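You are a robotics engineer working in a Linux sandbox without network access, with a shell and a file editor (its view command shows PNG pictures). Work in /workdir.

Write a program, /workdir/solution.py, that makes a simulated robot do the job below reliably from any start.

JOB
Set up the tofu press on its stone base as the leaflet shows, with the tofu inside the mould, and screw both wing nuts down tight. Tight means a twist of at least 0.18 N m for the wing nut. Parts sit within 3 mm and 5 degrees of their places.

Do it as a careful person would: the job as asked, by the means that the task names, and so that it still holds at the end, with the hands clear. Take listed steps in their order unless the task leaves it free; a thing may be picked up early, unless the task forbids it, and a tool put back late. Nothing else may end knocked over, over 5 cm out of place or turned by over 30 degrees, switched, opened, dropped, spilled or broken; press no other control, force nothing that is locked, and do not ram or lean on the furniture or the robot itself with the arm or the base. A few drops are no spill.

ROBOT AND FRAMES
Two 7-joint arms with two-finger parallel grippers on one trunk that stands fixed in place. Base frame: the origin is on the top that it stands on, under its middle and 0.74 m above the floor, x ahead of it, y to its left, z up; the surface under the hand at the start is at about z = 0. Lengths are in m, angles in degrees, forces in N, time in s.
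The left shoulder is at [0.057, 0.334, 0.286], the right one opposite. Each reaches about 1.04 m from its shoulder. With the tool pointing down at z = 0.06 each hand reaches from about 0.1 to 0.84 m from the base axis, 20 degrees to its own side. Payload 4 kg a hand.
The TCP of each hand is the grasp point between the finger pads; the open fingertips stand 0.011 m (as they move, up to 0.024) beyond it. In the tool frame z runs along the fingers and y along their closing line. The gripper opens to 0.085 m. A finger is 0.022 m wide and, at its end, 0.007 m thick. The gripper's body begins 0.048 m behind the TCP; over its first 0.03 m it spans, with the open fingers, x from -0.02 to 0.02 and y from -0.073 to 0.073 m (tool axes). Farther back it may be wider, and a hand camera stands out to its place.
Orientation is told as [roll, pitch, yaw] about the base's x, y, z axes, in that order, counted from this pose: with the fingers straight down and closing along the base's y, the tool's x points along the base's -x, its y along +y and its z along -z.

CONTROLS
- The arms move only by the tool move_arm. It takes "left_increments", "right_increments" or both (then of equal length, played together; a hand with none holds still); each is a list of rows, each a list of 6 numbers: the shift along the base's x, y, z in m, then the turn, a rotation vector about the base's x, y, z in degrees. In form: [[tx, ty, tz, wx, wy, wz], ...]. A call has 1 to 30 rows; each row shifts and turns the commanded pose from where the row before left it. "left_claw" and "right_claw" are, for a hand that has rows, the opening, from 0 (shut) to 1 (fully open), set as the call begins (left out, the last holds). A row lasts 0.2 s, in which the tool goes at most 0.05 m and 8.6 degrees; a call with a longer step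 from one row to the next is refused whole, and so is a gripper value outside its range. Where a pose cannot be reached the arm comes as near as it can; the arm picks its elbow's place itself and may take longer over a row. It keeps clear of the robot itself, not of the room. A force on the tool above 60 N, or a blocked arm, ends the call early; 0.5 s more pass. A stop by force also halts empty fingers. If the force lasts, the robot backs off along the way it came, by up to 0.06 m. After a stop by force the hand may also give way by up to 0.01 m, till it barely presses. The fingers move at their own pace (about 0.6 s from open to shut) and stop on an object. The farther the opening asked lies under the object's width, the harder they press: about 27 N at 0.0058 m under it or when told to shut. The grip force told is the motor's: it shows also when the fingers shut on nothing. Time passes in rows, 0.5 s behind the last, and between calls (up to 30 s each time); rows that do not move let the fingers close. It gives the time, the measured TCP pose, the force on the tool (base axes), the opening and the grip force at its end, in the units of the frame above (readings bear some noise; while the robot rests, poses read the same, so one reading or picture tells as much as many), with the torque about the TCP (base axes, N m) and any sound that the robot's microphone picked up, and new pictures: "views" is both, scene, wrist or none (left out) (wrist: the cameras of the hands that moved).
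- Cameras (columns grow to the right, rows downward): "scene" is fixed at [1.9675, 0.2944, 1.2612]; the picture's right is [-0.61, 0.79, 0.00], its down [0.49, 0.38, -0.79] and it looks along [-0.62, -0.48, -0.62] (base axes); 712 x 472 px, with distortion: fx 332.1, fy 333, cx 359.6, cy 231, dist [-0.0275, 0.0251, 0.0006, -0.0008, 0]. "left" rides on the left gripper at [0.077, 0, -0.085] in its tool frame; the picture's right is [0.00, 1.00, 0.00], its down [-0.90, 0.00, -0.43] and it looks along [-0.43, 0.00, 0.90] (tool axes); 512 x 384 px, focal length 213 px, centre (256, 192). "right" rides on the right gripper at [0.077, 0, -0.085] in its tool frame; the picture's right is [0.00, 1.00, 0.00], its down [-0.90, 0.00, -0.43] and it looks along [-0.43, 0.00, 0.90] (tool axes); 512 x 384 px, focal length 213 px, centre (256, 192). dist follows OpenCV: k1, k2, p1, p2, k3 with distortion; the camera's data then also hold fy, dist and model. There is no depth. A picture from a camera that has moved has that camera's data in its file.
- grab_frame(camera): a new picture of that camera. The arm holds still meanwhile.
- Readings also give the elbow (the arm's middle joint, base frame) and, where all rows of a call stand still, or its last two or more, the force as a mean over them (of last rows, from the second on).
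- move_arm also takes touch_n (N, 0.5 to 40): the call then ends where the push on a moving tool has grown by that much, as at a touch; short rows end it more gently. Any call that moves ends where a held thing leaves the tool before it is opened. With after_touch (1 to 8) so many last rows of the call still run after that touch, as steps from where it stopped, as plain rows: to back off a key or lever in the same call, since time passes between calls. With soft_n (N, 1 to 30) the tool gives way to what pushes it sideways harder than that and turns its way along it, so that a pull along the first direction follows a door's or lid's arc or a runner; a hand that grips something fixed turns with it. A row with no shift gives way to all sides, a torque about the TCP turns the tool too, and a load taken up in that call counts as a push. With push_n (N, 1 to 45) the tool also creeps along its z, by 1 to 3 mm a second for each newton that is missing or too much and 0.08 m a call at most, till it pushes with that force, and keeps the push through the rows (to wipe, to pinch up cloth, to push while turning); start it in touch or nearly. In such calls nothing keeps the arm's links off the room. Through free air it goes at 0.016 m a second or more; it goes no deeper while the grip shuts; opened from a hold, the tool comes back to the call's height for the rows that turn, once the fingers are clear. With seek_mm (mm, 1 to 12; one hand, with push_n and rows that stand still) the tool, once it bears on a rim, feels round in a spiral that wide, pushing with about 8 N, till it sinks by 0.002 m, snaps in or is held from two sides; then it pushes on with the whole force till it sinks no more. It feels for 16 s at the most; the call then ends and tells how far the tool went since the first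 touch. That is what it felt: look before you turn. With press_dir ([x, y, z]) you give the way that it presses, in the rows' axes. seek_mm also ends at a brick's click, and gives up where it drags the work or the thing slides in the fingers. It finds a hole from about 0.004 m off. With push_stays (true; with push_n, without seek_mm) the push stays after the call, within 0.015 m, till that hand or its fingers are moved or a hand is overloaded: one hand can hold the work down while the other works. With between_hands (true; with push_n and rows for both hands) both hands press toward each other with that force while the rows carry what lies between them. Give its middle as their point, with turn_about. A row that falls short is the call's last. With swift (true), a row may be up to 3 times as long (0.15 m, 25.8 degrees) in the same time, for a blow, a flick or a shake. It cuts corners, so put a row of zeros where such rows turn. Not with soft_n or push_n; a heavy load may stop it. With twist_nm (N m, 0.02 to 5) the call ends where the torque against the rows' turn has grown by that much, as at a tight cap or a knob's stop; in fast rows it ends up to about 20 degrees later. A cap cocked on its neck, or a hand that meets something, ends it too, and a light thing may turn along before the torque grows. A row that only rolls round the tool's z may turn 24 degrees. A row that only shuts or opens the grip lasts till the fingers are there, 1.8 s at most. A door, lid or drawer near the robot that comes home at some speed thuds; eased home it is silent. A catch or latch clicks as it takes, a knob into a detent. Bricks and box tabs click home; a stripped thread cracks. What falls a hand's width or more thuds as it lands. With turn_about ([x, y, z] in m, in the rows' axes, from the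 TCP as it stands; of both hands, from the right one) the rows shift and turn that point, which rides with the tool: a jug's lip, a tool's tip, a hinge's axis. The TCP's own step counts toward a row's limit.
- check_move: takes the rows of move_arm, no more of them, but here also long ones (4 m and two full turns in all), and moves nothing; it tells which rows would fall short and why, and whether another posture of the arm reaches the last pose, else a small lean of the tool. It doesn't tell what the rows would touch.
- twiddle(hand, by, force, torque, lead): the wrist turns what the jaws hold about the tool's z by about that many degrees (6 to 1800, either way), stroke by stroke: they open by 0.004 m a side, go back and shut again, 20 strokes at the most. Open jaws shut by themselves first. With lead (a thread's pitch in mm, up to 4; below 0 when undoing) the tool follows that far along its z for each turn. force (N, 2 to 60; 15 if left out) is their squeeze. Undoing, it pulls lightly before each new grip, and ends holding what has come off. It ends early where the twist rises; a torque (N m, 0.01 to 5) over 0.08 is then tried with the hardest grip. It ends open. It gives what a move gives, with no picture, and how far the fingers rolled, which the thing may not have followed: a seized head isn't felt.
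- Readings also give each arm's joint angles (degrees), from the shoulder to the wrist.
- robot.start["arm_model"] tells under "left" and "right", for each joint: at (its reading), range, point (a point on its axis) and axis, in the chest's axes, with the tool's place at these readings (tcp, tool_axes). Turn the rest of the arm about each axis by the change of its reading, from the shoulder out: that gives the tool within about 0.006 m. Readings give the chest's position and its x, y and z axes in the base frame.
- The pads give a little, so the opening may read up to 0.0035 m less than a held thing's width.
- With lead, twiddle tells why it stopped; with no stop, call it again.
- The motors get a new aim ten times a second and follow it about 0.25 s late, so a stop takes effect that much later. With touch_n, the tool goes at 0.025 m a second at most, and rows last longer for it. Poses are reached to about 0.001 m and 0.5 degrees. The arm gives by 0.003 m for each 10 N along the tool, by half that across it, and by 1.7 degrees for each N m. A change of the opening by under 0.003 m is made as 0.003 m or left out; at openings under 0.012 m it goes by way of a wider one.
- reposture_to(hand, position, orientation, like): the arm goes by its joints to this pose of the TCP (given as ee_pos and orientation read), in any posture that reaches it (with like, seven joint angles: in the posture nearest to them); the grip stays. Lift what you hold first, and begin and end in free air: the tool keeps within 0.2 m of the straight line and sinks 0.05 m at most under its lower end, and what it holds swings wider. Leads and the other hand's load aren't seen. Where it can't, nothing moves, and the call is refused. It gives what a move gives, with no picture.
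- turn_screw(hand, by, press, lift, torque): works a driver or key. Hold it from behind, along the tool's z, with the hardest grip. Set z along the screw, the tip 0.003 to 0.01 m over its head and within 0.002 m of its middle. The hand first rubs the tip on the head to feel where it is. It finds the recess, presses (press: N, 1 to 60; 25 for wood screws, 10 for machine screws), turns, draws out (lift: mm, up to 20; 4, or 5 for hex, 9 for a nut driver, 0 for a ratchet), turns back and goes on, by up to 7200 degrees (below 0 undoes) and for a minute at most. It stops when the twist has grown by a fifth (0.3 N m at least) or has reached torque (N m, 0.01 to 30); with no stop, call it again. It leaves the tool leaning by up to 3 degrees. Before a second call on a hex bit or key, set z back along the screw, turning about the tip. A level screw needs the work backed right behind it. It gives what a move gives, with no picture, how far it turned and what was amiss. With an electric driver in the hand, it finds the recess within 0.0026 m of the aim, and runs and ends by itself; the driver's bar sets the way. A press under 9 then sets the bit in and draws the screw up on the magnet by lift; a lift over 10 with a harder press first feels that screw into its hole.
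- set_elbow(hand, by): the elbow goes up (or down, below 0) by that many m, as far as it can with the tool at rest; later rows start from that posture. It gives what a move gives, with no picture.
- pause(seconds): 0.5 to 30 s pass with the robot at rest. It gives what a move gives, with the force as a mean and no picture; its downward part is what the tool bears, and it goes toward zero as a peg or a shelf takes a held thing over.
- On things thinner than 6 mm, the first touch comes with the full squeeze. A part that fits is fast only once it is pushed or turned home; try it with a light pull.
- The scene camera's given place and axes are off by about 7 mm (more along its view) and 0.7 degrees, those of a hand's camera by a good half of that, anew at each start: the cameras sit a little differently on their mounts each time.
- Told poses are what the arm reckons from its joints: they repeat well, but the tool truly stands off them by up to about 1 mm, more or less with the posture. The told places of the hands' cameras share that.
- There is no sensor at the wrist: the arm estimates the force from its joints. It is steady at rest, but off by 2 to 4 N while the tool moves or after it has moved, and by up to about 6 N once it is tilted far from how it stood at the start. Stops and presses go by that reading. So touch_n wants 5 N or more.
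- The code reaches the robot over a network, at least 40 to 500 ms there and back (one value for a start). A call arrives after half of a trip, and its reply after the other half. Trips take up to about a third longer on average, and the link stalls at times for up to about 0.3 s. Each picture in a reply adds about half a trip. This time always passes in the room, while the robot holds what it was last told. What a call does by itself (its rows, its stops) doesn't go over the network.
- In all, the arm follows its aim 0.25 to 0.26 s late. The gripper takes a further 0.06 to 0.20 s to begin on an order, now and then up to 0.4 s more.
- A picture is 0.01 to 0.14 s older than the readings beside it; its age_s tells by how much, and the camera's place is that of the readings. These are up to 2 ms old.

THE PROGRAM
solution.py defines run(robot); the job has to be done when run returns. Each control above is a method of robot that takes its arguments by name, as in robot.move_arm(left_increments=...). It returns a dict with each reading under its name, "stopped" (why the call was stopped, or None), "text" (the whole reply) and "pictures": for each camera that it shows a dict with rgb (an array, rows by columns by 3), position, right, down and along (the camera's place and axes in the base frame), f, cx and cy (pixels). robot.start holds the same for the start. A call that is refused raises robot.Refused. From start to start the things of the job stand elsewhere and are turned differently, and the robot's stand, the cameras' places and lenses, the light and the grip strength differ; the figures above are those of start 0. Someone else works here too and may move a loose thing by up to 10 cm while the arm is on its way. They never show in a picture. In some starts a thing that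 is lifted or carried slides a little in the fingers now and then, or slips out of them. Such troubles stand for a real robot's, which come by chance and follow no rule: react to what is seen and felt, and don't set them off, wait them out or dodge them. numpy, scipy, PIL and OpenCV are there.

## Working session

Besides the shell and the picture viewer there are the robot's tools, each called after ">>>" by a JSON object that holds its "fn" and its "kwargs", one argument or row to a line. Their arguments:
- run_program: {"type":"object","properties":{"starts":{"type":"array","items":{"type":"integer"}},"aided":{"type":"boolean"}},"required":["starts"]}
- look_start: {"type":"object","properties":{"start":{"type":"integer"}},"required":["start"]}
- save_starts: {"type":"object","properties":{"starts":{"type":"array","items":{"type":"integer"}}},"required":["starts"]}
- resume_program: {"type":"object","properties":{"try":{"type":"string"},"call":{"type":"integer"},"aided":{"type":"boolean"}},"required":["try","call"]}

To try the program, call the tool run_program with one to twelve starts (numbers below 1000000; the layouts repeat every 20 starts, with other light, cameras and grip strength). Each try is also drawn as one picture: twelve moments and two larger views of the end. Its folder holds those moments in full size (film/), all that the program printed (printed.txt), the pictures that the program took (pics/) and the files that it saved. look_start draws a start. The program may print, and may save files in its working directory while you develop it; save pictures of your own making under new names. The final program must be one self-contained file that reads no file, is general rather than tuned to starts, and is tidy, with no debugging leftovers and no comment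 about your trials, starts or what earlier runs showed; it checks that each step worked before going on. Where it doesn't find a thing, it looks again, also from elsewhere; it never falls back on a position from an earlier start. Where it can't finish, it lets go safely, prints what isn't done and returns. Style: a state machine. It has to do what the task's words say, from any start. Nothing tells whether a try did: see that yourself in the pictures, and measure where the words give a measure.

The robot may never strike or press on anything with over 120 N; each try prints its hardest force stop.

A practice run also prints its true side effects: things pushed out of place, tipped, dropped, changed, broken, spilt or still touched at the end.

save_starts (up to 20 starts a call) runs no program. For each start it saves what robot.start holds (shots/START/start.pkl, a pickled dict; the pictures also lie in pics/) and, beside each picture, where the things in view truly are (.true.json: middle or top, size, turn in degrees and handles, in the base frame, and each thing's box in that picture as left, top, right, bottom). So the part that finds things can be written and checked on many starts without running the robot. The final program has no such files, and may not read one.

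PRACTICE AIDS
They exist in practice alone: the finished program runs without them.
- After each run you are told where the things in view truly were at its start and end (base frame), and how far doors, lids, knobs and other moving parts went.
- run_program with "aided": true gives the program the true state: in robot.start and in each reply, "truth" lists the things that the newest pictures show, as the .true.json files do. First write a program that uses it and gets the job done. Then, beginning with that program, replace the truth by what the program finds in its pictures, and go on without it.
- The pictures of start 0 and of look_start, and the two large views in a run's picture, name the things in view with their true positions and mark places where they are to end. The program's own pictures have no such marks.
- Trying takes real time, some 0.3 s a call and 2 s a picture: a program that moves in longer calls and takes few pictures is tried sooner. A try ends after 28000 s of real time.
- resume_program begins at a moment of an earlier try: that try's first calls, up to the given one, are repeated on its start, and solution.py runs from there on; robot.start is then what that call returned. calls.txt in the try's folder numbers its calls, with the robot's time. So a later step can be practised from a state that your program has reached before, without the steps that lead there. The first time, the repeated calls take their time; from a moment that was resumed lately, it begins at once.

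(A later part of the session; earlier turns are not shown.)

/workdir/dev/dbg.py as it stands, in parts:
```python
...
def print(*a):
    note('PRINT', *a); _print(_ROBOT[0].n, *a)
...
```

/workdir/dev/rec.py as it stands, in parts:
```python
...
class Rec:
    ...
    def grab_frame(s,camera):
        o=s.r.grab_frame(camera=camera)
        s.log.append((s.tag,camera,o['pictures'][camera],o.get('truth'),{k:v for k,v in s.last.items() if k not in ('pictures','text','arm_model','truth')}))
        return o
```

View /workdir/v/last.png

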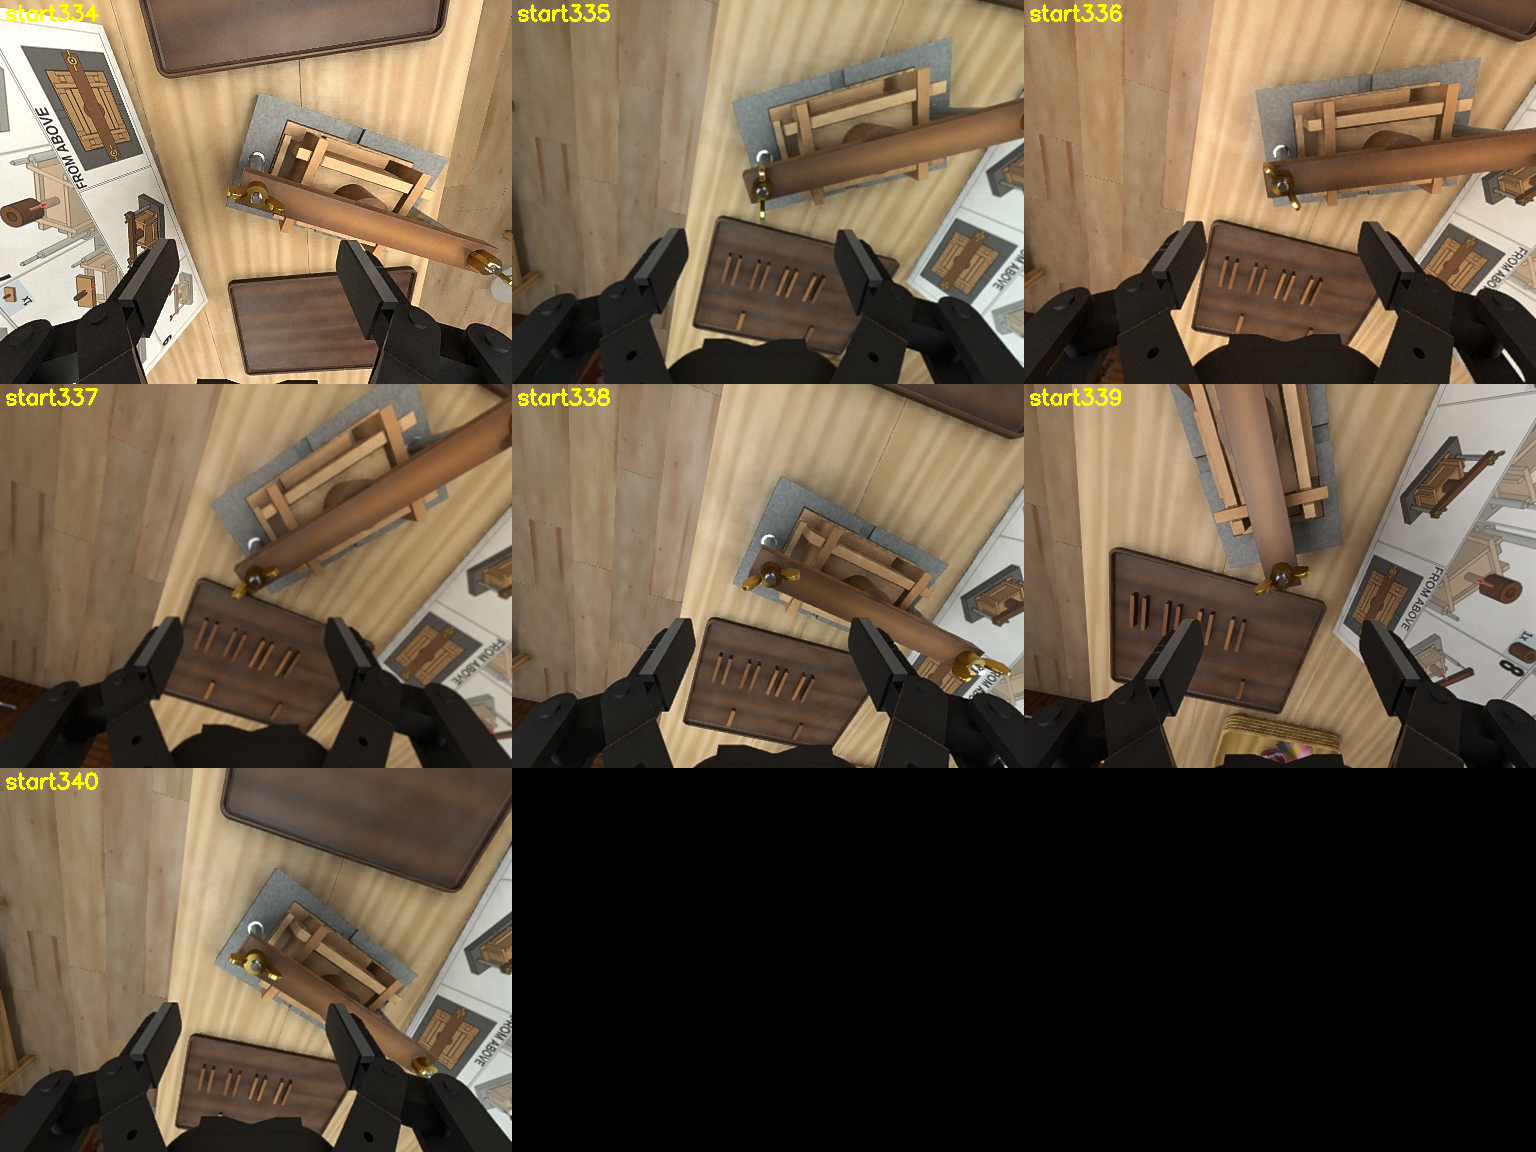

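View /workdir/runs/082_start336/film.png

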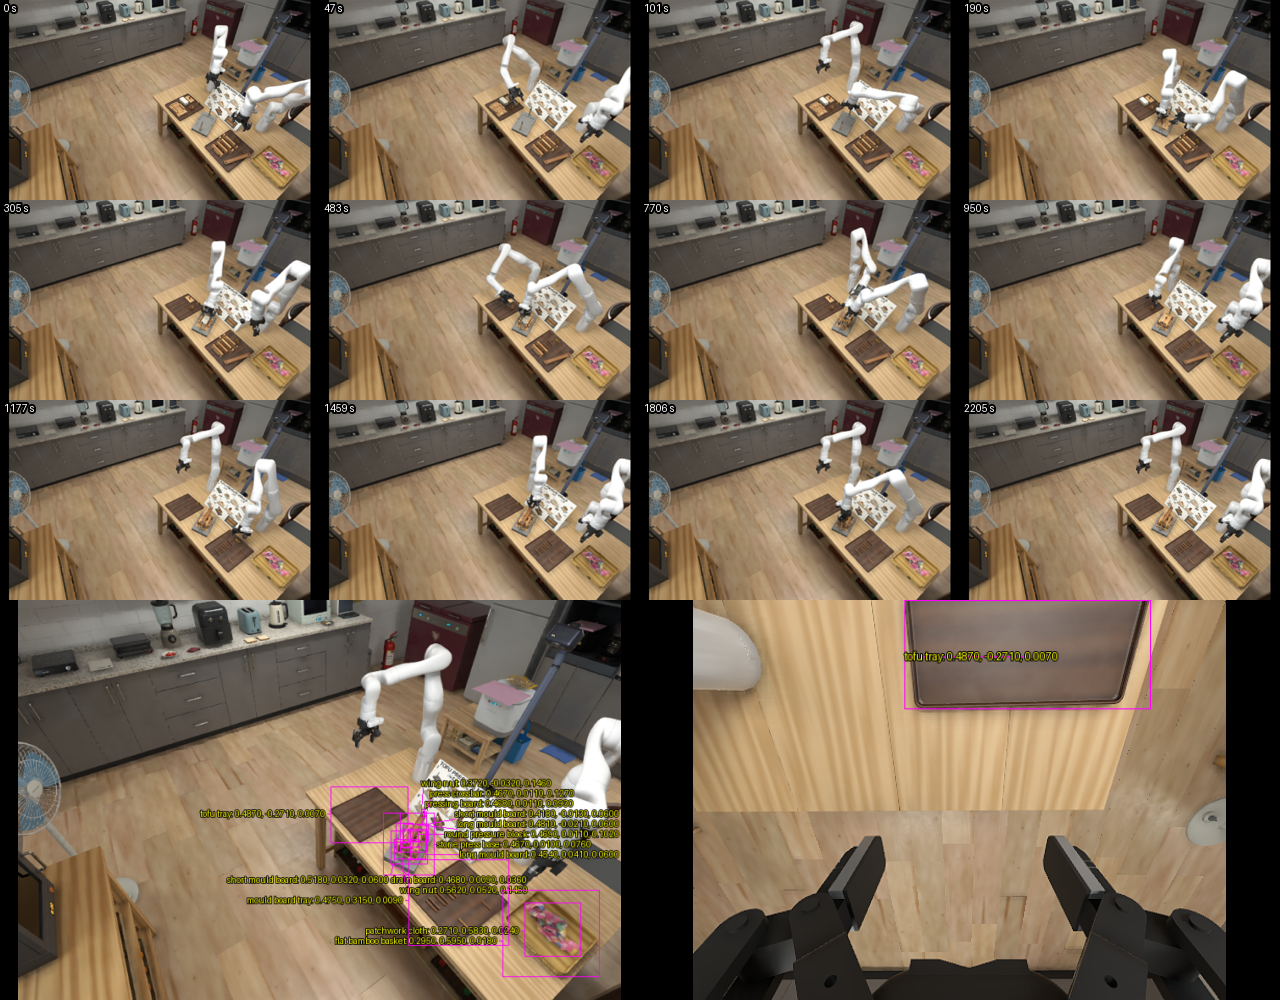

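>>> {"fn": "run_program", "kwargs": {
  "starts": [341,342,343,344,345,346,347]
}}

```text
start 341: the program ran to its end; ended at 1684 s after 982 calls; force stops 0; side effects: none; picture: runs/083_start341/film.png
truly, at the start (base frame, m): stone press base middle [0.501, 0.011, 0.076], turned 166.0 degrees; drain board middle [0.622, -0.267, 0.019], turned 93.0 degrees; block of tofu middle [0.513, -0.323, 0.023], turned 93.0 degrees; pressing board middle [0.432, -0.327, 0.024], turned 93.0 degrees; round pressure block middle [0.317, -0.356, 0.018], turned 30.0 degrees; press crossbar middle [0.525, 0.4, 0.02], turned -180.0 degrees; long mould board middle [0.54, 0.28, 0.035], turned 90.0 degrees; short mould board middle [0.64, 0.28, 0.035], turned 90.0 degrees; long mould board middle [0.49, 0.28, 0.035], turned 90.0 degrees; short mould board middle [0.59, 0.28, 0.035], turned 90.0 degrees; wing nut middle [0.413, -0.171, 0.014], turned 108.0 degrees; wing nut middle [0.442, 0.32, 0.014], turned 24.0 degrees; mould board tray middle [0.525, 0.315, 0.009], turned 90.0 degrees; tofu press leaflet middle [0.233, 0.017, 0.133], turned 91.0 degrees; tofu tray middle [0.542, -0.271, 0.007], turned 93.0 degrees
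truly, at the end (base frame, m): stone press base middle [0.502, 0.011, 0.076], turned 166.0 degrees; drain board middle [0.502, 0.011, 0.036], turned 166.0 degrees; pressing board middle [0.502, 0.01, 0.093], turned 166.0 degrees; round pressure block middle [0.502, 0.01, 0.102], turned 23.0 degrees; press crossbar middle [0.502, 0.01, 0.127], turned 166.0 degrees; long mould board middle [0.51, 0.044, 0.06], turned 166.0 degrees; short mould board middle [0.449, 0.023, 0.06], turned 77.0 degrees; long mould board middle [0.494, -0.022, 0.06], turned 166.0 degrees; short mould board middle [0.555, -0.002, 0.06], turned 77.0 degrees; wing nut middle [0.401, 0.035, 0.146], turned 57.0 degrees; wing nut middle [0.603, -0.014, 0.146], turned 6.0 degrees; patchwork cloth middle [0.32, 0.583, 0.024], its own corners [[0.317, 0.595, 0.006], [0.35, 0.699, 0.006], [0.291, 0.547, 0.031], [0.352, 0.53, 0.014]], 15% lying open; flat bamboo basket middle [0.345, 0.595, 0.018], turned 90.0 degrees; mould board tray middle [0.525, 0.315, 0.009], turned 90.0 degrees; tofu tray middle [0.542, -0.271, 0.007], turned 93.0 degrees
The press is set up and both nuts are tight.

start 342: the program ran to its end; ended at 1679 s after 1019 calls; force stops 0; side effects: none; picture: runs/083_start342/film.png
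truly, at the start (base frame, m): stone press base middle [0.501, 0.053, 0.076], turned 171.0 degrees; drain board middle [0.579, -0.257, 0.019], turned 91.0 degrees; block of tofu middle [0.468, -0.31, 0.023], turned 91.0 degrees; pressing board middle [0.287, -0.287, 0.019], turned 132.0 degrees; round pressure block middle [0.479, -0.182, 0.023], turned 123.0 degrees; press crossbar middle [0.475, 0.45, 0.02], turned -180.0 degrees; long mould board middle [0.49, 0.33, 0.035], turned 90.0 degrees; short mould board middle [0.59, 0.33, 0.035], turned 90.0 degrees; long mould board middle [0.44, 0.33, 0.035], turned 90.0 degrees; short mould board middle [0.54, 0.33, 0.035], turned 90.0 degrees; wing nut middle [0.354, -0.16, 0.014], turned 177.0 degrees; wing nut middle [0.403, 0.335, 0.014], turned 67.0 degrees; mould board tray middle [0.475, 0.365, 0.009], turned 90.0 degrees; tofu tray middle [0.499, -0.259, 0.007], turned 91.0 degrees; tofu press leaflet middle [0.186, 0.041, 0.133], turned 91.0 degrees; patchwork cloth middle [0.271, 0.633, 0.024], its own corners [[0.268, 0.645, 0.006], [0.3, 0.749, 0.006], [0.241, 0.596, 0.031], [0.302, 0.58, 0.014]], 15% lying open
truly, at the end (base frame, m): stone press base middle [0.501, 0.053, 0.076], turned 171.0 degrees; drain board middle [0.5, 0.052, 0.036], turned -9.0 degrees; pressing board middle [0.501, 0.052, 0.093], turned -9.0 degrees; round pressure block middle [0.501, 0.052, 0.102], turned 104.0 degrees; press crossbar middle [0.501, 0.052, 0.127], turned 171.0 degrees; long mould board middle [0.495, 0.018, 0.06], turned 171.0 degrees; short mould board middle [0.554, 0.043, 0.06], turned 81.0 degrees; long mould board middle [0.506, 0.085, 0.06], turned 171.0 degrees; short mould board middle [0.446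, 0.06, 0.06], turned 80.0 degrees; wing nut middle [0.604, 0.036, 0.146], turned 144.0 degrees; wing nut middle [0.398, 0.069, 0.146], turned 54.0 degrees; mould board tray middle [0.475, 0.365, 0.009], turned 90.0 degrees; patchwork cloth middle [0.271, 0.633, 0.024], its own corners [[0.268, 0.645, 0.006], [0.3, 0.749, 0.006], [0.241, 0.596, 0.031], [0.302, 0.58, 0.014]], 15% lying open; flat bamboo basket middle [0.295, 0.645, 0.018], turned 90.0 degrees; tofu tray middle [0.499, -0.259, 0.007], turned 91.0 degrees
The press is set up and both nuts are tight.

start 343: the program ran to its end; ended at 2147 s after 1104 calls; force stops 0; side effects: none; picture: runs/083_start343/film.png
truly, at the start (base frame, m): stone press base middle [0.524, 0.03, 0.076], turned 96.0 degrees; drain board middle [0.606, -0.285, 0.019], turned 87.0 degrees; block of tofu middle [0.491, -0.329, 0.023], turned 87.0 degrees; pressing board middle [0.411, -0.325, 0.024], turned 87.0 degrees; round pressure block middle [0.502, -0.188, 0.023], turned -48.0 degrees; press crossbar middle [0.525, 0.4, 0.02], turned -180.0 degrees; long mould board middle [0.54, 0.28, 0.035], turned 90.0 degrees; short mould board middle [0.64, 0.28, 0.035], turned 90.0 degrees; long mould board middle [0.49, 0.28, 0.035], turned 90.0 degrees; short mould board middle [0.59, 0.28, 0.035], turned 90.0 degrees; wing nut middle [0.427, -0.223, 0.014], turned -101.0 degrees; wing nut middle [0.416, 0.238, 0.014], turned 10.0 degrees; tofu press leaflet middle [0.24, 0.02, 0.133], turned 90.0 degrees; tofu tray middle [0.526, -0.281, 0.007], turned 87.0 degrees; mould board tray middle [0.525, 0.315, 0.009], turned 90.0 degrees
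truly, at the end (base frame, m): stone press base middle [0.524, 0.03, 0.076], turned 96.0 degrees; drain board middle [0.523, 0.03, 0.036], turned 96.0 degrees; pressing board middle [0.524, 0.031, 0.093], turned 97.0 degrees; round pressure block middle [0.524, 0.031, 0.102], turned -63.0 degrees; press crossbar middle [0.524, 0.03, 0.127], turned 96.0 degrees; long mould board middle [0.49, 0.026, 0.06], turned 96.0 degrees; short mould board middle [0.518, 0.084, 0.06], turned -173.0 degrees; long mould board middle [0.557, 0.034, 0.06], turned 96.0 degrees; short mould board middle [0.53, -0.025, 0.06], turned -173.0 degrees; wing nut middle [0.512, 0.134, 0.146], turned -147.0 degrees; wing nut middle [0.535, -0.073, 0.146], turned -47.0 degrees; patchwork cloth middle [0.321, 0.583, 0.024], its own corners [[0.318, 0.595, 0.006], [0.35, 0.699, 0.006], [0.291, 0.546, 0.031], [0.352, 0.53, 0.014]], 15% lying open; flat bamboo basket middle [0.345, 0.595, 0.018], turned 90.0 degrees; mould board tray middle [0.525, 0.315, 0.009], turned 90.0 degrees; tofu tray middle [0.526, -0.281, 0.007], turned 87.0 degrees
drain board: the fingers met something
wing nut: the left hand did not reach its goal (stopped in row 12 (left hand): the held thing left the tool; the commanded pose is now the measured one)
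The press is set up and both nuts are tight.

start 344: the program ran to its end; ended at 1762 s after 1014 calls; force stops 0; side effects: none; picture: runs/083_start344/film.png
truly, at the start (base frame, m): stone press base middle [0.513, -0.023, 0.076], turned 168.0 degrees; drain board middle [0.57, -0.319, 0.019], turned 92.0 degrees; block of tofu middle [0.459, -0.372, 0.023], turned 92.0 degrees; pressing board middle [0.378, -0.374, 0.024], turned 92.0 degrees; round pressure block middle [0.453, -0.252, 0.023], turned 92.0 degrees; press crossbar middle [0.475, 0.35, 0.02], turned -180.0 degrees; long mould board middle [0.49, 0.23, 0.035], turned 90.0 degrees; short mould board middle [0.59, 0.23, 0.035], turned 90.0 degrees; long mould board middle [0.44, 0.23, 0.035], turned 90.0 degrees; short mould board middle [0.54, 0.23, 0.035], turned 90.0 degrees; wing nut middle [0.258, -0.3, 0.009], turned -87.0 degrees; wing nut middle [0.34, 0.159, 0.014], turned 29.0 degrees; mould board tray middle [0.475, 0.265, 0.009], turned 90.0 degrees; tofu tray middle [0.49, -0.321, 0.007], turned 92.0 degrees; tofu press leaflet middle [0.184, 0.001, 0.133], turned 93.0 degrees
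truly, at the end (base frame, m): stone press base middle [0.513, -0.023, 0.076], turned 168.0 degrees; drain board middle [0.514, -0.023, 0.036], turned 167.0 degrees; pressing board middle [0.513, -0.023, 0.093], turned 167.0 degrees; round pressure block middle [0.514, -0.023, 0.102], turned 79.0 degrees; press crossbar middle [0.514, -0.024, 0.127], turned 168.0 degrees; long mould board middle [0.506, -0.057, 0.06], turned 168.0 degrees; short mould board middle [0.46, -0.012, 0.06], turned 77.0 degrees; long mould board middle [0.521, 0.009, 0.06], turned 168.0 degrees; short mould board middle [0.567, -0.036, 0.06], turned 77.0 degrees; wing nut middle [0.412, -0.001, 0.146], turned -128.0 degrees; wing nut middle [0.615, -0.045, 0.146], turned 14.0 degrees; patchwork cloth middle [0.271, 0.533, 0.024], its own corners [[0.268, 0.545, 0.006], [0.3, 0.649, 0.006], [0.241, 0.496, 0.031], [0.302, 0.48, 0.014]], 15% lying open; flat bamboo basket middle [0.295, 0.545, 0.018], turned 90.0 degrees; tofu tray middle [0.49, -0.321, 0.007], turned 92.0 degrees; mould board tray middle [0.475, 0.265, 0.009], turned 90.0 degrees
The press is set up and both nuts are tight.

start 345: the program ran to its end; ended at 1661 s after 959 calls; force stops 0; side effects: none; picture: runs/083_start345/film.png
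truly, at the start (base frame, m): stone press base middle [0.512, 0.013, 0.076], turned -166.0 degrees; drain board middle [0.603, -0.258, 0.019], turned 102.0 degrees; block of tofu middle [0.504, -0.33, 0.023], turned 102.0 degrees; pressing board middle [0.296, -0.265, 0.019], turned -168.0 degrees; round pressure block middle [0.476, -0.214, 0.023], turned 102.0 degrees; press crossbar middle [0.525, 0.4, 0.02], turned -180.0 degrees; long mould board middle [0.54, 0.28, 0.035], turned 90.0 degrees; short mould board middle [0.64, 0.28, 0.035], turned 90.0 degrees; long mould board middle [0.49, 0.28, 0.035], turned 90.0 degrees; short mould board middle [0.59, 0.28, 0.035], turned 90.0 degrees; wing nut middle [0.407, -0.197, 0.014], turned 117.0 degrees; wing nut middle [0.298, 0.286, 0.009], turned 40.0 degrees; mould board tray middle [0.525, 0.315, 0.009], turned 90.0 degrees; tofu tray middle [0.525, -0.275, 0.007], turned 102.0 degrees; tofu press leaflet middle [0.24, 0.02, 0.133], turned 90.0 degrees; patchwork cloth middle [0.32, 0.583, 0.024], its own corners [[0.317, 0.595, 0.006], [0.35, 0.699, 0.006], [0.291, 0.547, 0.031], [0.352, 0.53, 0.014]], 15% lying open
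truly, at the end (base frame, m): stone press base middle [0.512, 0.013, 0.076], turned -166.0 degrees; drain board middle [0.513, 0.012, 0.036], turned -166.0 degrees; pressing board middle [0.513, 0.012, 0.093], turned -166.0 degrees; round pressure block middle [0.513, 0.012, 0.102], turned 123.0 degrees; press crossbar middle [0.512, 0.012, 0.127], turned -166.0 degrees; long mould board middle [0.504, 0.045, 0.06], turned -166.0 degrees; short mould board middle [0.46, -0.001, 0.06], turned 104.0 degrees; long mould board middle [0.521, -0.021, 0.06], turned -166.0 degrees; short mould board middle [0.566, 0.025, 0.06], turned 104.0 degrees; wing nut middle [0.613, 0.037, 0.146], turned 97.0 degrees; wing nut middle [0.411, -0.012, 0.146], turned 39.0 degrees; patchwork cloth middle [0.32, 0.583, 0.024], its own corners [[0.317, 0.595, 0.006], [0.35, 0.699, 0.006], [0.291, 0.547, 0.031], [0.352, 0.53, 0.014]], 15% lying open; flat bamboo basket middle [0.345, 0.595, 0.018], turned 90.0 degrees; mould board tray middle [0.525, 0.315, 0.009], turned 90.0 degrees; tofu tray middle [0.525, -0.275, 0.007], turned 102.0 degrees
The press is set up and both nuts are tight.

start 346: the program ran to its end; ended at 1755 s after 962 calls; force stops 0; side effects: none; picture: runs/083_start346/film.png
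truly, at the start (base frame, m): stone press base middle [0.468, -0.024, 0.076], turned -92.0 degrees; drain board middle [0.57, -0.316, 0.019], turned 95.0 degrees; block of tofu middle [0.462, -0.375, 0.023], turned 95.0 degrees; pressing board middle [0.381, -0.381, 0.024], turned 95.0 degrees; round pressure block middle [0.467, -0.262, 0.023], turned 90.0 degrees; press crossbar middle [0.547, 0.369, 0.02], turned -175.0 degrees; long mould board middle [0.49, 0.23, 0.035], turned 90.0 degrees; short mould board middle [0.59, 0.23, 0.035], turned 90.0 degrees; long mould board middle [0.44, 0.23, 0.035], turned 90.0 degrees; short mould board middle [0.54, 0.23, 0.035], turned 90.0 degrees; wing nut middle [0.346, -0.295, 0.014], turned 165.0 degrees; wing nut middle [0.383, 0.167, 0.014], turned -29.0 degrees; mould board tray middle [0.475, 0.265, 0.009], turned 90.0 degrees; tofu tray middle [0.49, -0.323, 0.007], turned 95.0 degrees; tofu press leaflet middle [0.199, -0.037, 0.133], turned 89.0 degrees; patchwork cloth middle [0.27, 0.533, 0.024], its own corners [[0.267, 0.545, 0.006], [0.3, 0.649, 0.006], [0.241, 0.496, 0.031], [0.302, 0.48, 0.014]], 15% lying open
truly, at the end (base frame, m): stone press base middle [0.467, -0.025, 0.076], turned -92.0 degrees; drain board middle [0.467, -0.024, 0.036], turned 88.0 degrees; pressing board middle [0.468, -0.025, 0.093], turned 88.0 degrees; round pressure block middle [0.468, -0.025, 0.102], turned 114.0 degrees; press crossbar middle [0.468, -0.024, 0.127], turned 88.0 degrees; long mould board middle [0.502, -0.025, 0.06], turned 88.0 degrees; short mould board middle [0.466, -0.08, 0.06], turned 178.0 degrees; long mould board middle [0.434, -0.023, 0.06], turned 88.0 degrees; short mould board middle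 [0.469, 0.03, 0.06], turned 178.0 degrees; wing nut middle [0.471, 0.079, 0.146], turned 69.0 degrees; wing nut middle [0.464, -0.129, 0.146], turned -48.0 degrees; patchwork cloth middle [0.27, 0.533, 0.024], its own corners [[0.267, 0.545, 0.006], [0.3, 0.649, 0.006], [0.241, 0.496, 0.031], [0.302, 0.48, 0.014]], 15% lying open; flat bamboo basket middle [0.295, 0.545, 0.018], turned 90.0 degrees; tofu tray middle [0.49, -0.323, 0.007], turned 95.0 degrees; mould board tray middle [0.475, 0.265, 0.009], turned 90.0 degrees
The press is set up and both nuts are tight.

start 347: the program ran to its end; ended at 2152 s after 1261 calls; force stops 0; side effects: none; picture: runs/083_start347/film.png
truly, at the start (base frame, m): stone press base middle [0.515, 0.017, 0.076], turned -36.0 degrees; drain board middle [0.618, -0.279, 0.019], turned 94.0 degrees; block of tofu middle [0.509, -0.336, 0.023], turned 94.0 degrees; pressing board middle [0.428, -0.342, 0.024], turned 94.0 degrees; round pressure block middle [0.515, -0.207, 0.023], turned 121.0 degrees; press crossbar middle [0.525, 0.4, 0.02], turned -180.0 degrees; long mould board middle [0.54, 0.28, 0.035], turned 90.0 degrees; short mould board middle [0.64, 0.28, 0.035], turned 90.0 degrees; long mould board middle [0.49, 0.28, 0.035], turned 90.0 degrees; short mould board middle [0.59, 0.28, 0.035], turned 90.0 degrees; wing nut middle [0.39, -0.189, 0.014], turned 100.0 degrees; wing nut middle [0.436, 0.211, 0.014], turned -141.0 degrees; mould board tray middle [0.525, 0.315, 0.009], turned 90.0 degrees; tofu press leaflet middle [0.248, -0.018, 0.133], turned 91.0 degrees; tofu tray middle [0.538, -0.284, 0.007], turned 94.0 degrees; patchwork cloth middle [0.321, 0.583, 0.024], its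 own corners [[0.318, 0.595, 0.006], [0.35, 0.699, 0.006], [0.291, 0.546, 0.031], [0.352, 0.53, 0.014]], 15% lying open
truly, at the end (base frame, m): stone press base middle [0.515, 0.017, 0.076], turned -36.0 degrees; drain board middle [0.515, 0.017, 0.036], turned 144.0 degrees; pressing board middle [0.515, 0.017, 0.093], turned 144.0 degrees; round pressure block middle [0.515, 0.017, 0.102], turned 136.0 degrees; press crossbar middle [0.516, 0.016, 0.127], turned 144.0 degrees; long mould board middle [0.496, -0.01, 0.06], turned 144.0 degrees; short mould board middle [0.471, 0.05, 0.06], turned 54.0 degrees; long mould board middle [0.536, 0.045, 0.06], turned 144.0 degrees; short mould board middle [0.561, -0.015, 0.06], turned 54.0 degrees; wing nut middle [0.431, 0.078, 0.146], turned 45.0 degrees; wing nut middle [0.599, -0.044, 0.146], turned -171.0 degrees; patchwork cloth middle [0.321, 0.583, 0.024], its own corners [[0.318, 0.595, 0.006], [0.35, 0.699, 0.006], [0.291, 0.546, 0.031], [0.352, 0.53, 0.014]], 15% lying open; flat bamboo basket middle [0.345, 0.595, 0.018], turned 90.0 degrees; mould board tray middle [0.525, 0.315, 0.009], turned 90.0 degrees; tofu tray middle [0.538, -0.284, 0.007], turned 94.0 degrees
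tofu: it does not sit in its place
tofu: it does not sit in its place
tofu: it is no longer where it was seen
tofu: it slipped out of the fingers
short board: the left hand did not reach its goal (stopped in row 1 (left hand): the held thing left the tool; the commanded pose is now the measured one)
The press is set up and both nuts are tight.
```

```bash
cd /workdir && python dev/lastpics.py 083; ls runs/083_start347; ls runs/083_start347/pics | wc -l; sed -n 1,3p runs/083_start347/calls.txt | cut -c1-200; ls runs/083_start347/pics | head -12; cat dev/lastpics.py; grep -n "does not sit in its place" -B32 -A8 solution.py | sed -n 1,120p
```

```text
calls.txt
film
film.png
pics
printed.txt
solution.py
748
1 0.2 s check_move
2 3.9 s move_arm
3 4.1 s check_move
000_left.json
000_left.png
000_right.json
000_right.png
000_scene.json
000_scene.png
006_right.json
006_right.png
009_right.json
009_right.png
013_right.json
013_right.png
import sys,glob,cv2,numpy as np
ims=[]
for pat in sys.argv[1:]:
  for d in sorted(glob.glob(f'/workdir/runs/{pat}_*')):
    p=sorted(glob.glob(d+'/pics/*.png'),key=lambda s:int(s.split('/')[-1].split('_')[0]))[-1]
    im=cv2.imread(p); cv2.putText(im,d.split('_')[-1],(5,20),0,0.7,(0,255,255),2); ims.append(im)
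while len(ims)%3: ims.append(np.zeros_like(ims[0]))
cv2.imwrite('/workdir/v/last.png',np.vstack([np.hstack(ims[i:i+3]) for i in range(0,len(ims),3)]))
1995-            if slow_steps:
1996-                arm.play([[0, 0, 0, 0, 0, -2.0], [0.0] * 6, [0.0] * 6])
1997-                proofs += arm.moment[2] >= TIGHT and arm.squeeze >= PRYING
1998-                slow_steps -= 1
1999-            elif arm.turn_about_z(-min(rest, 87), TIGHT + 0.05):
2000-                slow_steps = 12
2001-            if arm.squeeze > PRYING / 4 or arm.opening > unpried + 0.7:
2002-                slow_steps = max(slow_steps, 12 if arm.squeeze > PRYING / 2 else 4)
2003-            if np.hypot(*arm.force[:2]) > 8:
2004-                raise Trouble("the fingers push it aside")
2005-        return proofs == 2
2006-
2007-    def release(self):
2008-        arm = self.arm
2009-        arm.set_opening(min(self.move.grip.opening, self.move.grip.width + 7))
2010-        arm.load = None
2011-        self.part.shape = model(self.part.kind)
2012-        if self.move.purpose == FIT:
2013-            self.placed = inverse(self.bench.base.pose) @ self.part.pose
2014-        arm.go(shifted(arm.pose, 0.055 * Z), stride=0.01)
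2015-        return self.next_part
2016-
2017-    def inspect(self):
2018-        """Checks from two sides that the part sits where it should."""
2019-        part, bench, seat = self.part, self.bench, self.move.goal
2020-        self.use(self.arm)
2021-        part.pose = bench.base.pose @ self.placed
2022-        views = self.arm.look_at(part.centre, 0.15 + 0.6 * part.shape.radius, ((-45, 22), (45, 22)))
2023-        bench.check_press(views, [part])
2024-        aside, height = misfit(part, bench.base.pose @ seat)
2025-        self.placed = None
2026-        if evidence(views, part, bench.things) < SEEN - 0.1 or aside > 2.5 or not -4.5 < height < 2.5:
2027:            raise Trouble("it does not sit in its place")
2028-        seen = inverse(bench.base.pose) @ part.pose
2029-        part.pose = bench.base.pose @ levelled(seen, seat[2, 3])
2030-        fit(views, [Body([part], (2, 2, 0.1), (0.05, 0.05, 2)), bench.press_body()], bench.things, reaches=(2, 2, 2))
2031-        bench.loose.remove(part)
2032-        bench.press.append(part)
2033-        self.todo.pop(0)
2034-        self.part, self.moves = None, []
2035-        self.troubles = self.searches = self.shifts = 0
```

View /workdir/v/last.png

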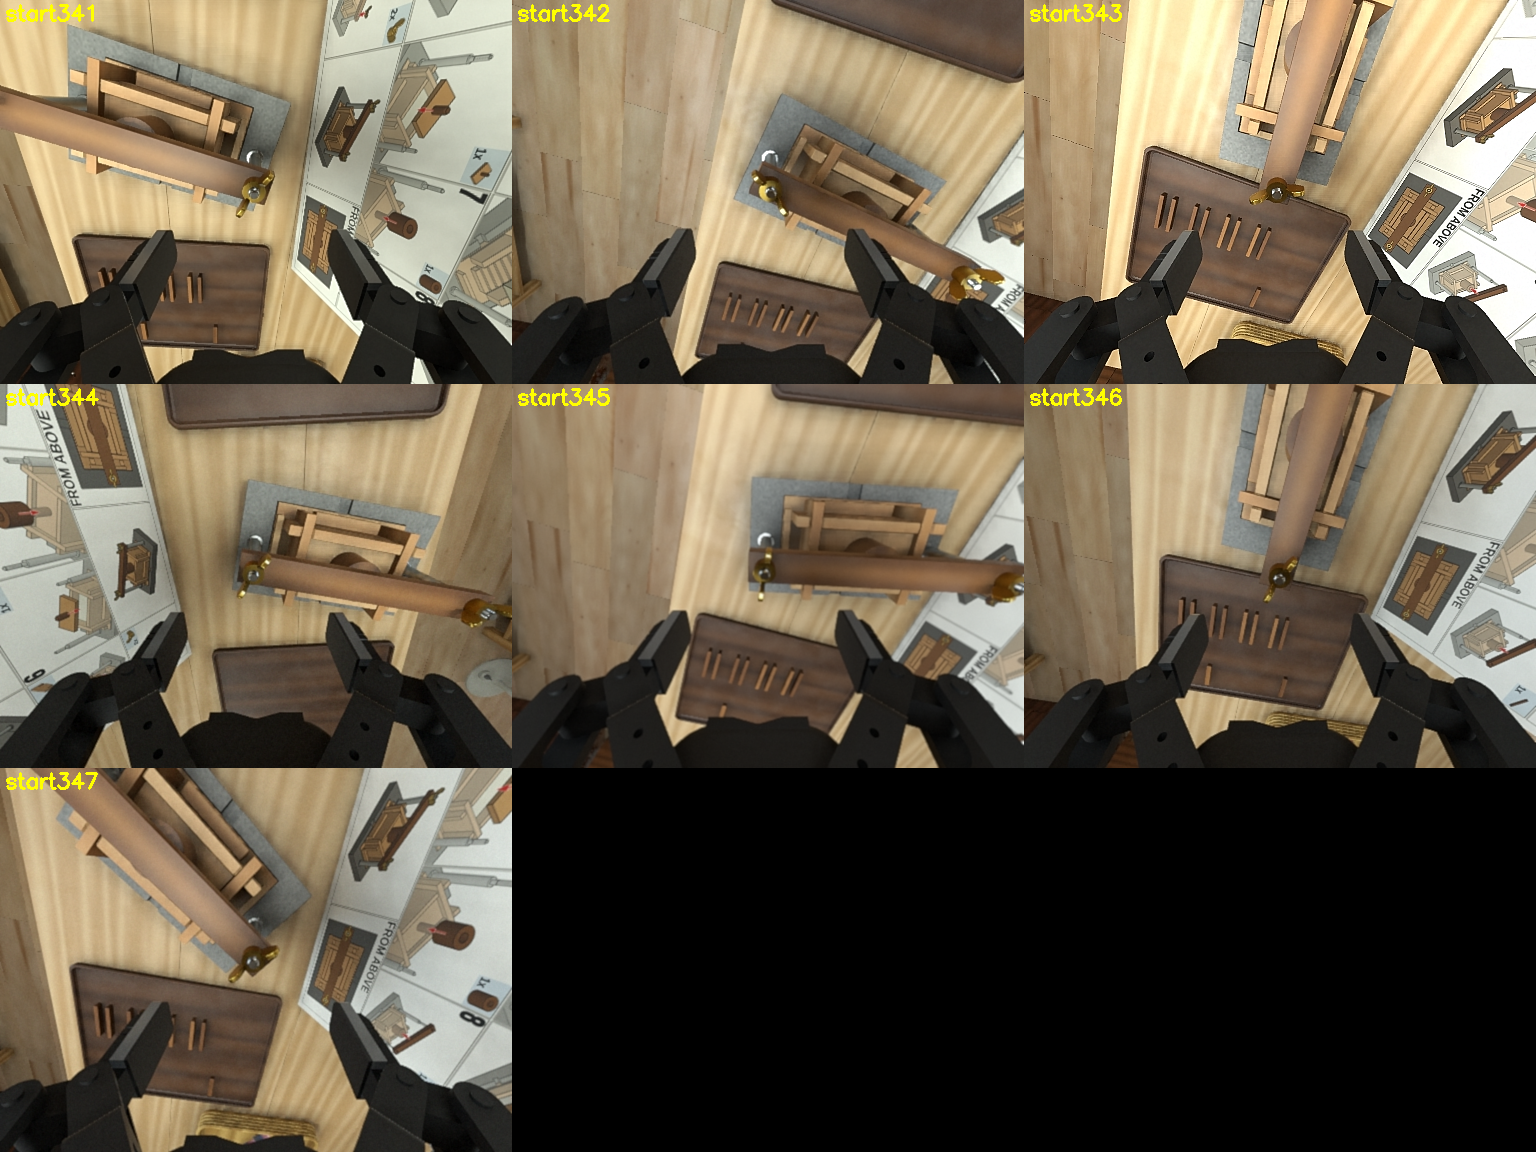

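```bash
cd /workdir && cat > dev/sheet2.py <<'EOF'
import sys,glob,cv2,numpy as np
d,a,b,step=sys.argv[1],int(sys.argv[2]),int(sys.argv[3]),int(sys.argv[4])
ps=sorted(glob.glob(d+'/pics/*.png'),key=lambda s:int(s.split('/')[-1].split('_')[0]))
ps=[p for p in ps if a<=int(p.split('/')[-1].split('_')[0])<=b][::step]
ims=[]
for p in ps:
    im=cv2.resize(cv2.imread(p),(240,180),interpolation=cv2.INTER_AREA); cv2.putText(im,p.split('/')[-1][:-4],(3,14),0,0.5,(0,255,255),1); ims.append(im)
while len(ims)%8: ims.append(np.zeros_like(ims[0]))
cv2.imwrite('/workdir/v/sheet.png',np.vstack([np.hstack(ims[i:i+8]) for i in range(0,len(ims),8)]))
print(len(ps))
EOF
ls runs/083_start347/pics/*.png | wc -l; python dev/sheet2.py runs/083_start347 100 440 2
```

```text
374
37
```

View /workdir/v/sheet.png

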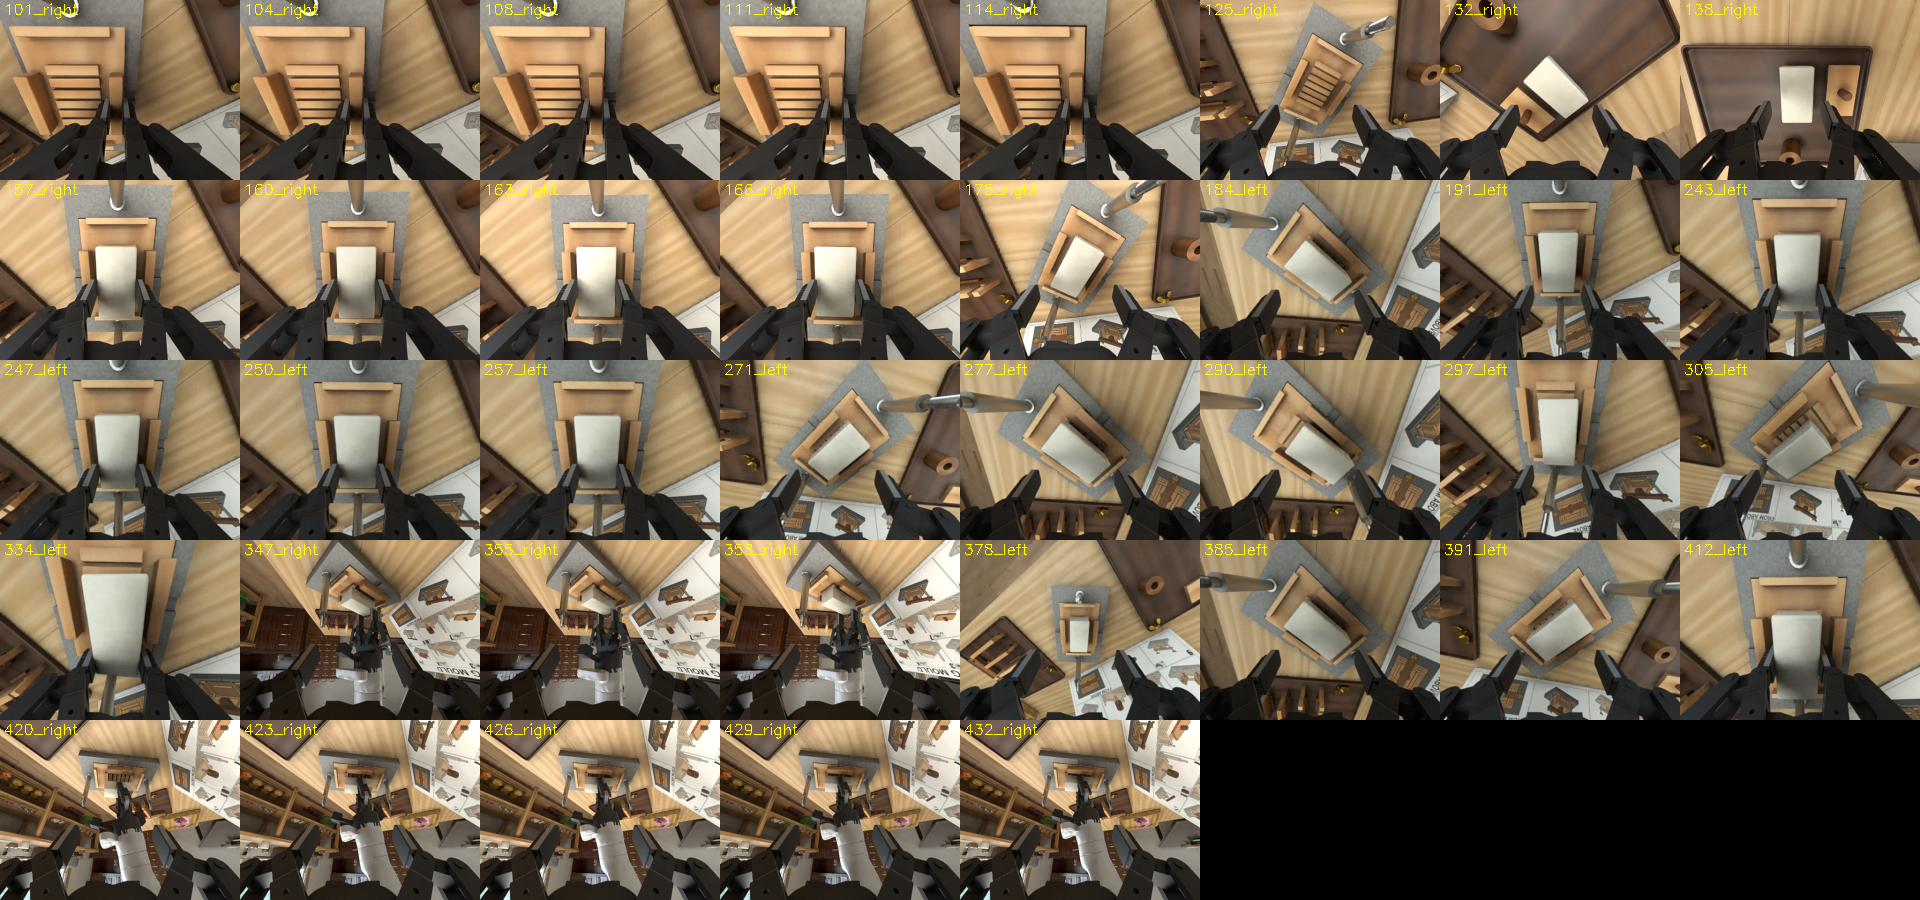

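```bash
cd /workdir && ls runs/083_start347/pics/*.png | sed 's/.*\///; s/.png//' | sort -n | awk -F_ '$1>=160 && $1<=470' | tr '\n' ' '; echo; sed -n '140,176p;255,292p' runs/083_start347/calls.txt | tr '\n' ';' | cut -c1-2600
python - <<'EOF'
import cv2,numpy as np,glob
d='/workdir/runs/083_start347/pics/'
ps=sorted(glob.glob(d+'*.png'),key=lambda s:int(s.split('/')[-1].split('_')[0]))
n=lambda p:int(p.split('/')[-1].split('_')[0])
sel=[p for p in ps if 167<=n(p)<=188 or 258<=n(p)<=294 or 433<=n(p)<=448][:15]
ims=[]
for p in sel:
    im=cv2.imread(p)[40:340,76:436].copy(); cv2.putText(im,p.split('/')[-1][:-4],(3,16),0,0.6,(0,255,255),2); ims.append(im)
while len(ims)%5: ims.append(np.zeros_like(ims[0]))
cv2.imwrite('/workdir/v/sheet.png',np.vstack([np.hstack(ims[i:i+5]) for i in range(0,len(ims),5)]))
EOF
```

```text
160_right 161_left 163_right 164_left 166_right 167_left 175_right 178_right 184_left 187_left 191_left 231_left 243_left 244_right 247_left 248_right 250_left 251_right 257_left 258_right 271_left 274_left 277_left 280_left 290_left 294_left 297_left 302_left 305_left 308_left 334_left 346_left 347_right 354_left 355_right 357_left 358_right 375_left 378_left 381_left 385_left 388_left 391_left 394_left 412_left 419_left 420_right 422_left 423_right 425_left 426_right 428_left 429_right 431_left 432_right 441_left 444_left 447_left 450_left 454_left 459_left 466_left 467_right 469_left 470_right 
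140 213.4 s grab_frame;141 214.8 s move_arm;142 215.0 s grab_frame;143 215.3 s grab_frame;144 216.8 s move_arm;145 218.7 s move_arm;146 218.9 s check_move;147 224.4 s move_arm;148 224.6 s check_move;149 227.7 s move_arm;150 227.9 s grab_frame;151 228.2 s check_move;152 231.8 s move_arm;153 232.0 s grab_frame;154 232.5 s check_move;155 237.2 s move_arm;156 237.4 s check_move;157 242.0 s move_arm;158 242.2 s grab_frame;159 242.5 s check_move;160 246.6 s move_arm;161 246.8 s grab_frame;162 247.4 s check_move;163 250.5 s move_arm;164 250.7 s grab_frame;165 251.9 s move_arm;166 254.2 s move_arm;167 255.3 s move_arm;168 256.4 s move_arm;169 257.2 s move_arm;170 258.1 s move_arm;171 259.0 s move_arm;172 259.9 s move_arm;173 260.8 s move_arm;174 262.0 s move_arm;175 263.3 s move_arm;176 264.2 s move_arm;255 365.1 s check_move;256 367.8 s move_arm;257 368.1 s grab_frame;258 368.4 s check_move;259 372.5 s move_arm;260 372.6 s grab_frame;261 373.5 s check_move;262 376.2 s move_arm;263 376.4 s grab_frame;264 377.4 s move_arm;265 379.3 s move_arm;266 379.5 s check_move;267 383.0 s move_arm;268 383.1 s grab_frame;269 383.5 s check_move;270 387.8 s move_arm;271 388.0 s grab_frame;272 388.8 s check_move;273 391.7 s move_arm;274 391.9 s grab_frame;275 393.1 s move_arm;276 395.5 s move_arm;277 396.6 s move_arm;278 398.1 s move_arm;279 398.9 s move_arm;280 399.8 s move_arm;281 400.7 s move_arm;282 401.6 s move_arm;283 402.5 s move_arm;284 403.6 s move_arm;285 405.9 s move_arm;286 406.8 s move_arm;287 407.7 s move_arm;288 408.6 s move_arm;289 409.5 s move_arm;290 410.4 s move_arm;291 411.4 s move_arm;292 412.7 s move_arm;
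```

View /workdir/v/sheet.png

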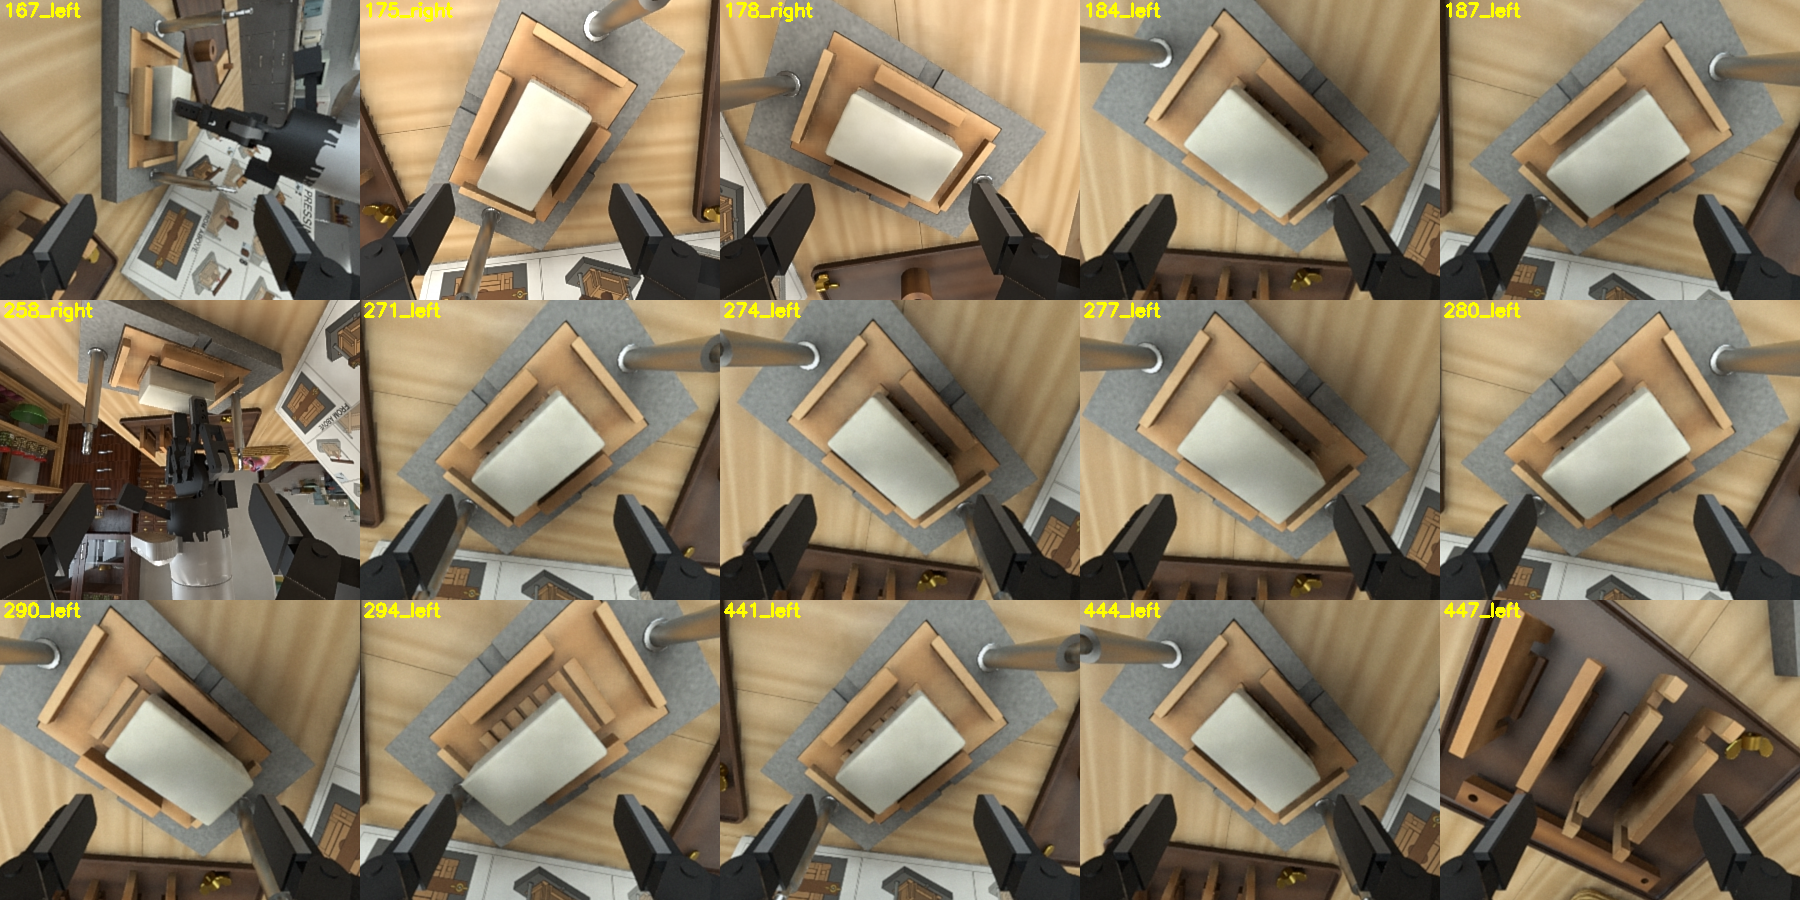

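```bash
cd /workdir && cmp solution.py dev/solution_v14_clean.py && cat runs/083_start347/pics/178_right.json | head -c 600; echo; python - <<'EOF'
import glob
d='/workdir/runs/083_start347/'
calls=[l.split() for l in open(d+'calls.txt')]
grabs=[c for c in calls if c[3]=='grab_frame']
ps=sorted([p for p in glob.glob(d+'pics/*.png') if not p.split('/')[-1].startswith('000')],key=lambda s:int(s.split('/')[-1].split('_')[0]))
print(len(grabs),len(ps))
for g,p in zip(grabs,ps):
    n=int(p.split('/')[-1].split('_')[0])
    if n in (175,178,184,271,274,280,290,441,444): print(p.split('/')[-1],g)
EOF
cat > solution.py <<'EOF'
def run(robot):
    for camera in ("left", "right"):
        for thing in robot.grab_frame(camera=camera).get("truth", []):
            if any(word in str(thing) for word in ("tofu'", "drain", "stone")):
                print(camera, thing)
EOF
```

```text
{"position": [0.5227, 0.0871, 0.2238], "right": [0.992, -0.1261, 0.0049], "down": [-0.1189, -0.9203, 0.3726], "along": [-0.0425, -0.3703, -0.928], "f": 213.2, "cx": 256.0, "cy": 192.0, "age_s": 0.073}
371 371
175_right.png ['150', '227.9', 's', 'grab_frame']
178_right.png ['153', '232.0', 's', 'grab_frame']
184_left.png ['158', '242.2', 's', 'grab_frame']
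271_left.png ['239', '338.2', 's', 'grab_frame']
274_left.png ['242', '342.3', 's', 'grab_frame']
280_left.png ['248', '348.9', 's', 'grab_frame']
290_left.png ['257', '368.1', 's', 'grab_frame']
441_left.png ['400', '574.4', 's', 'grab_frame']
444_left.png ['403', '578.5', 's', 'grab_frame']
```

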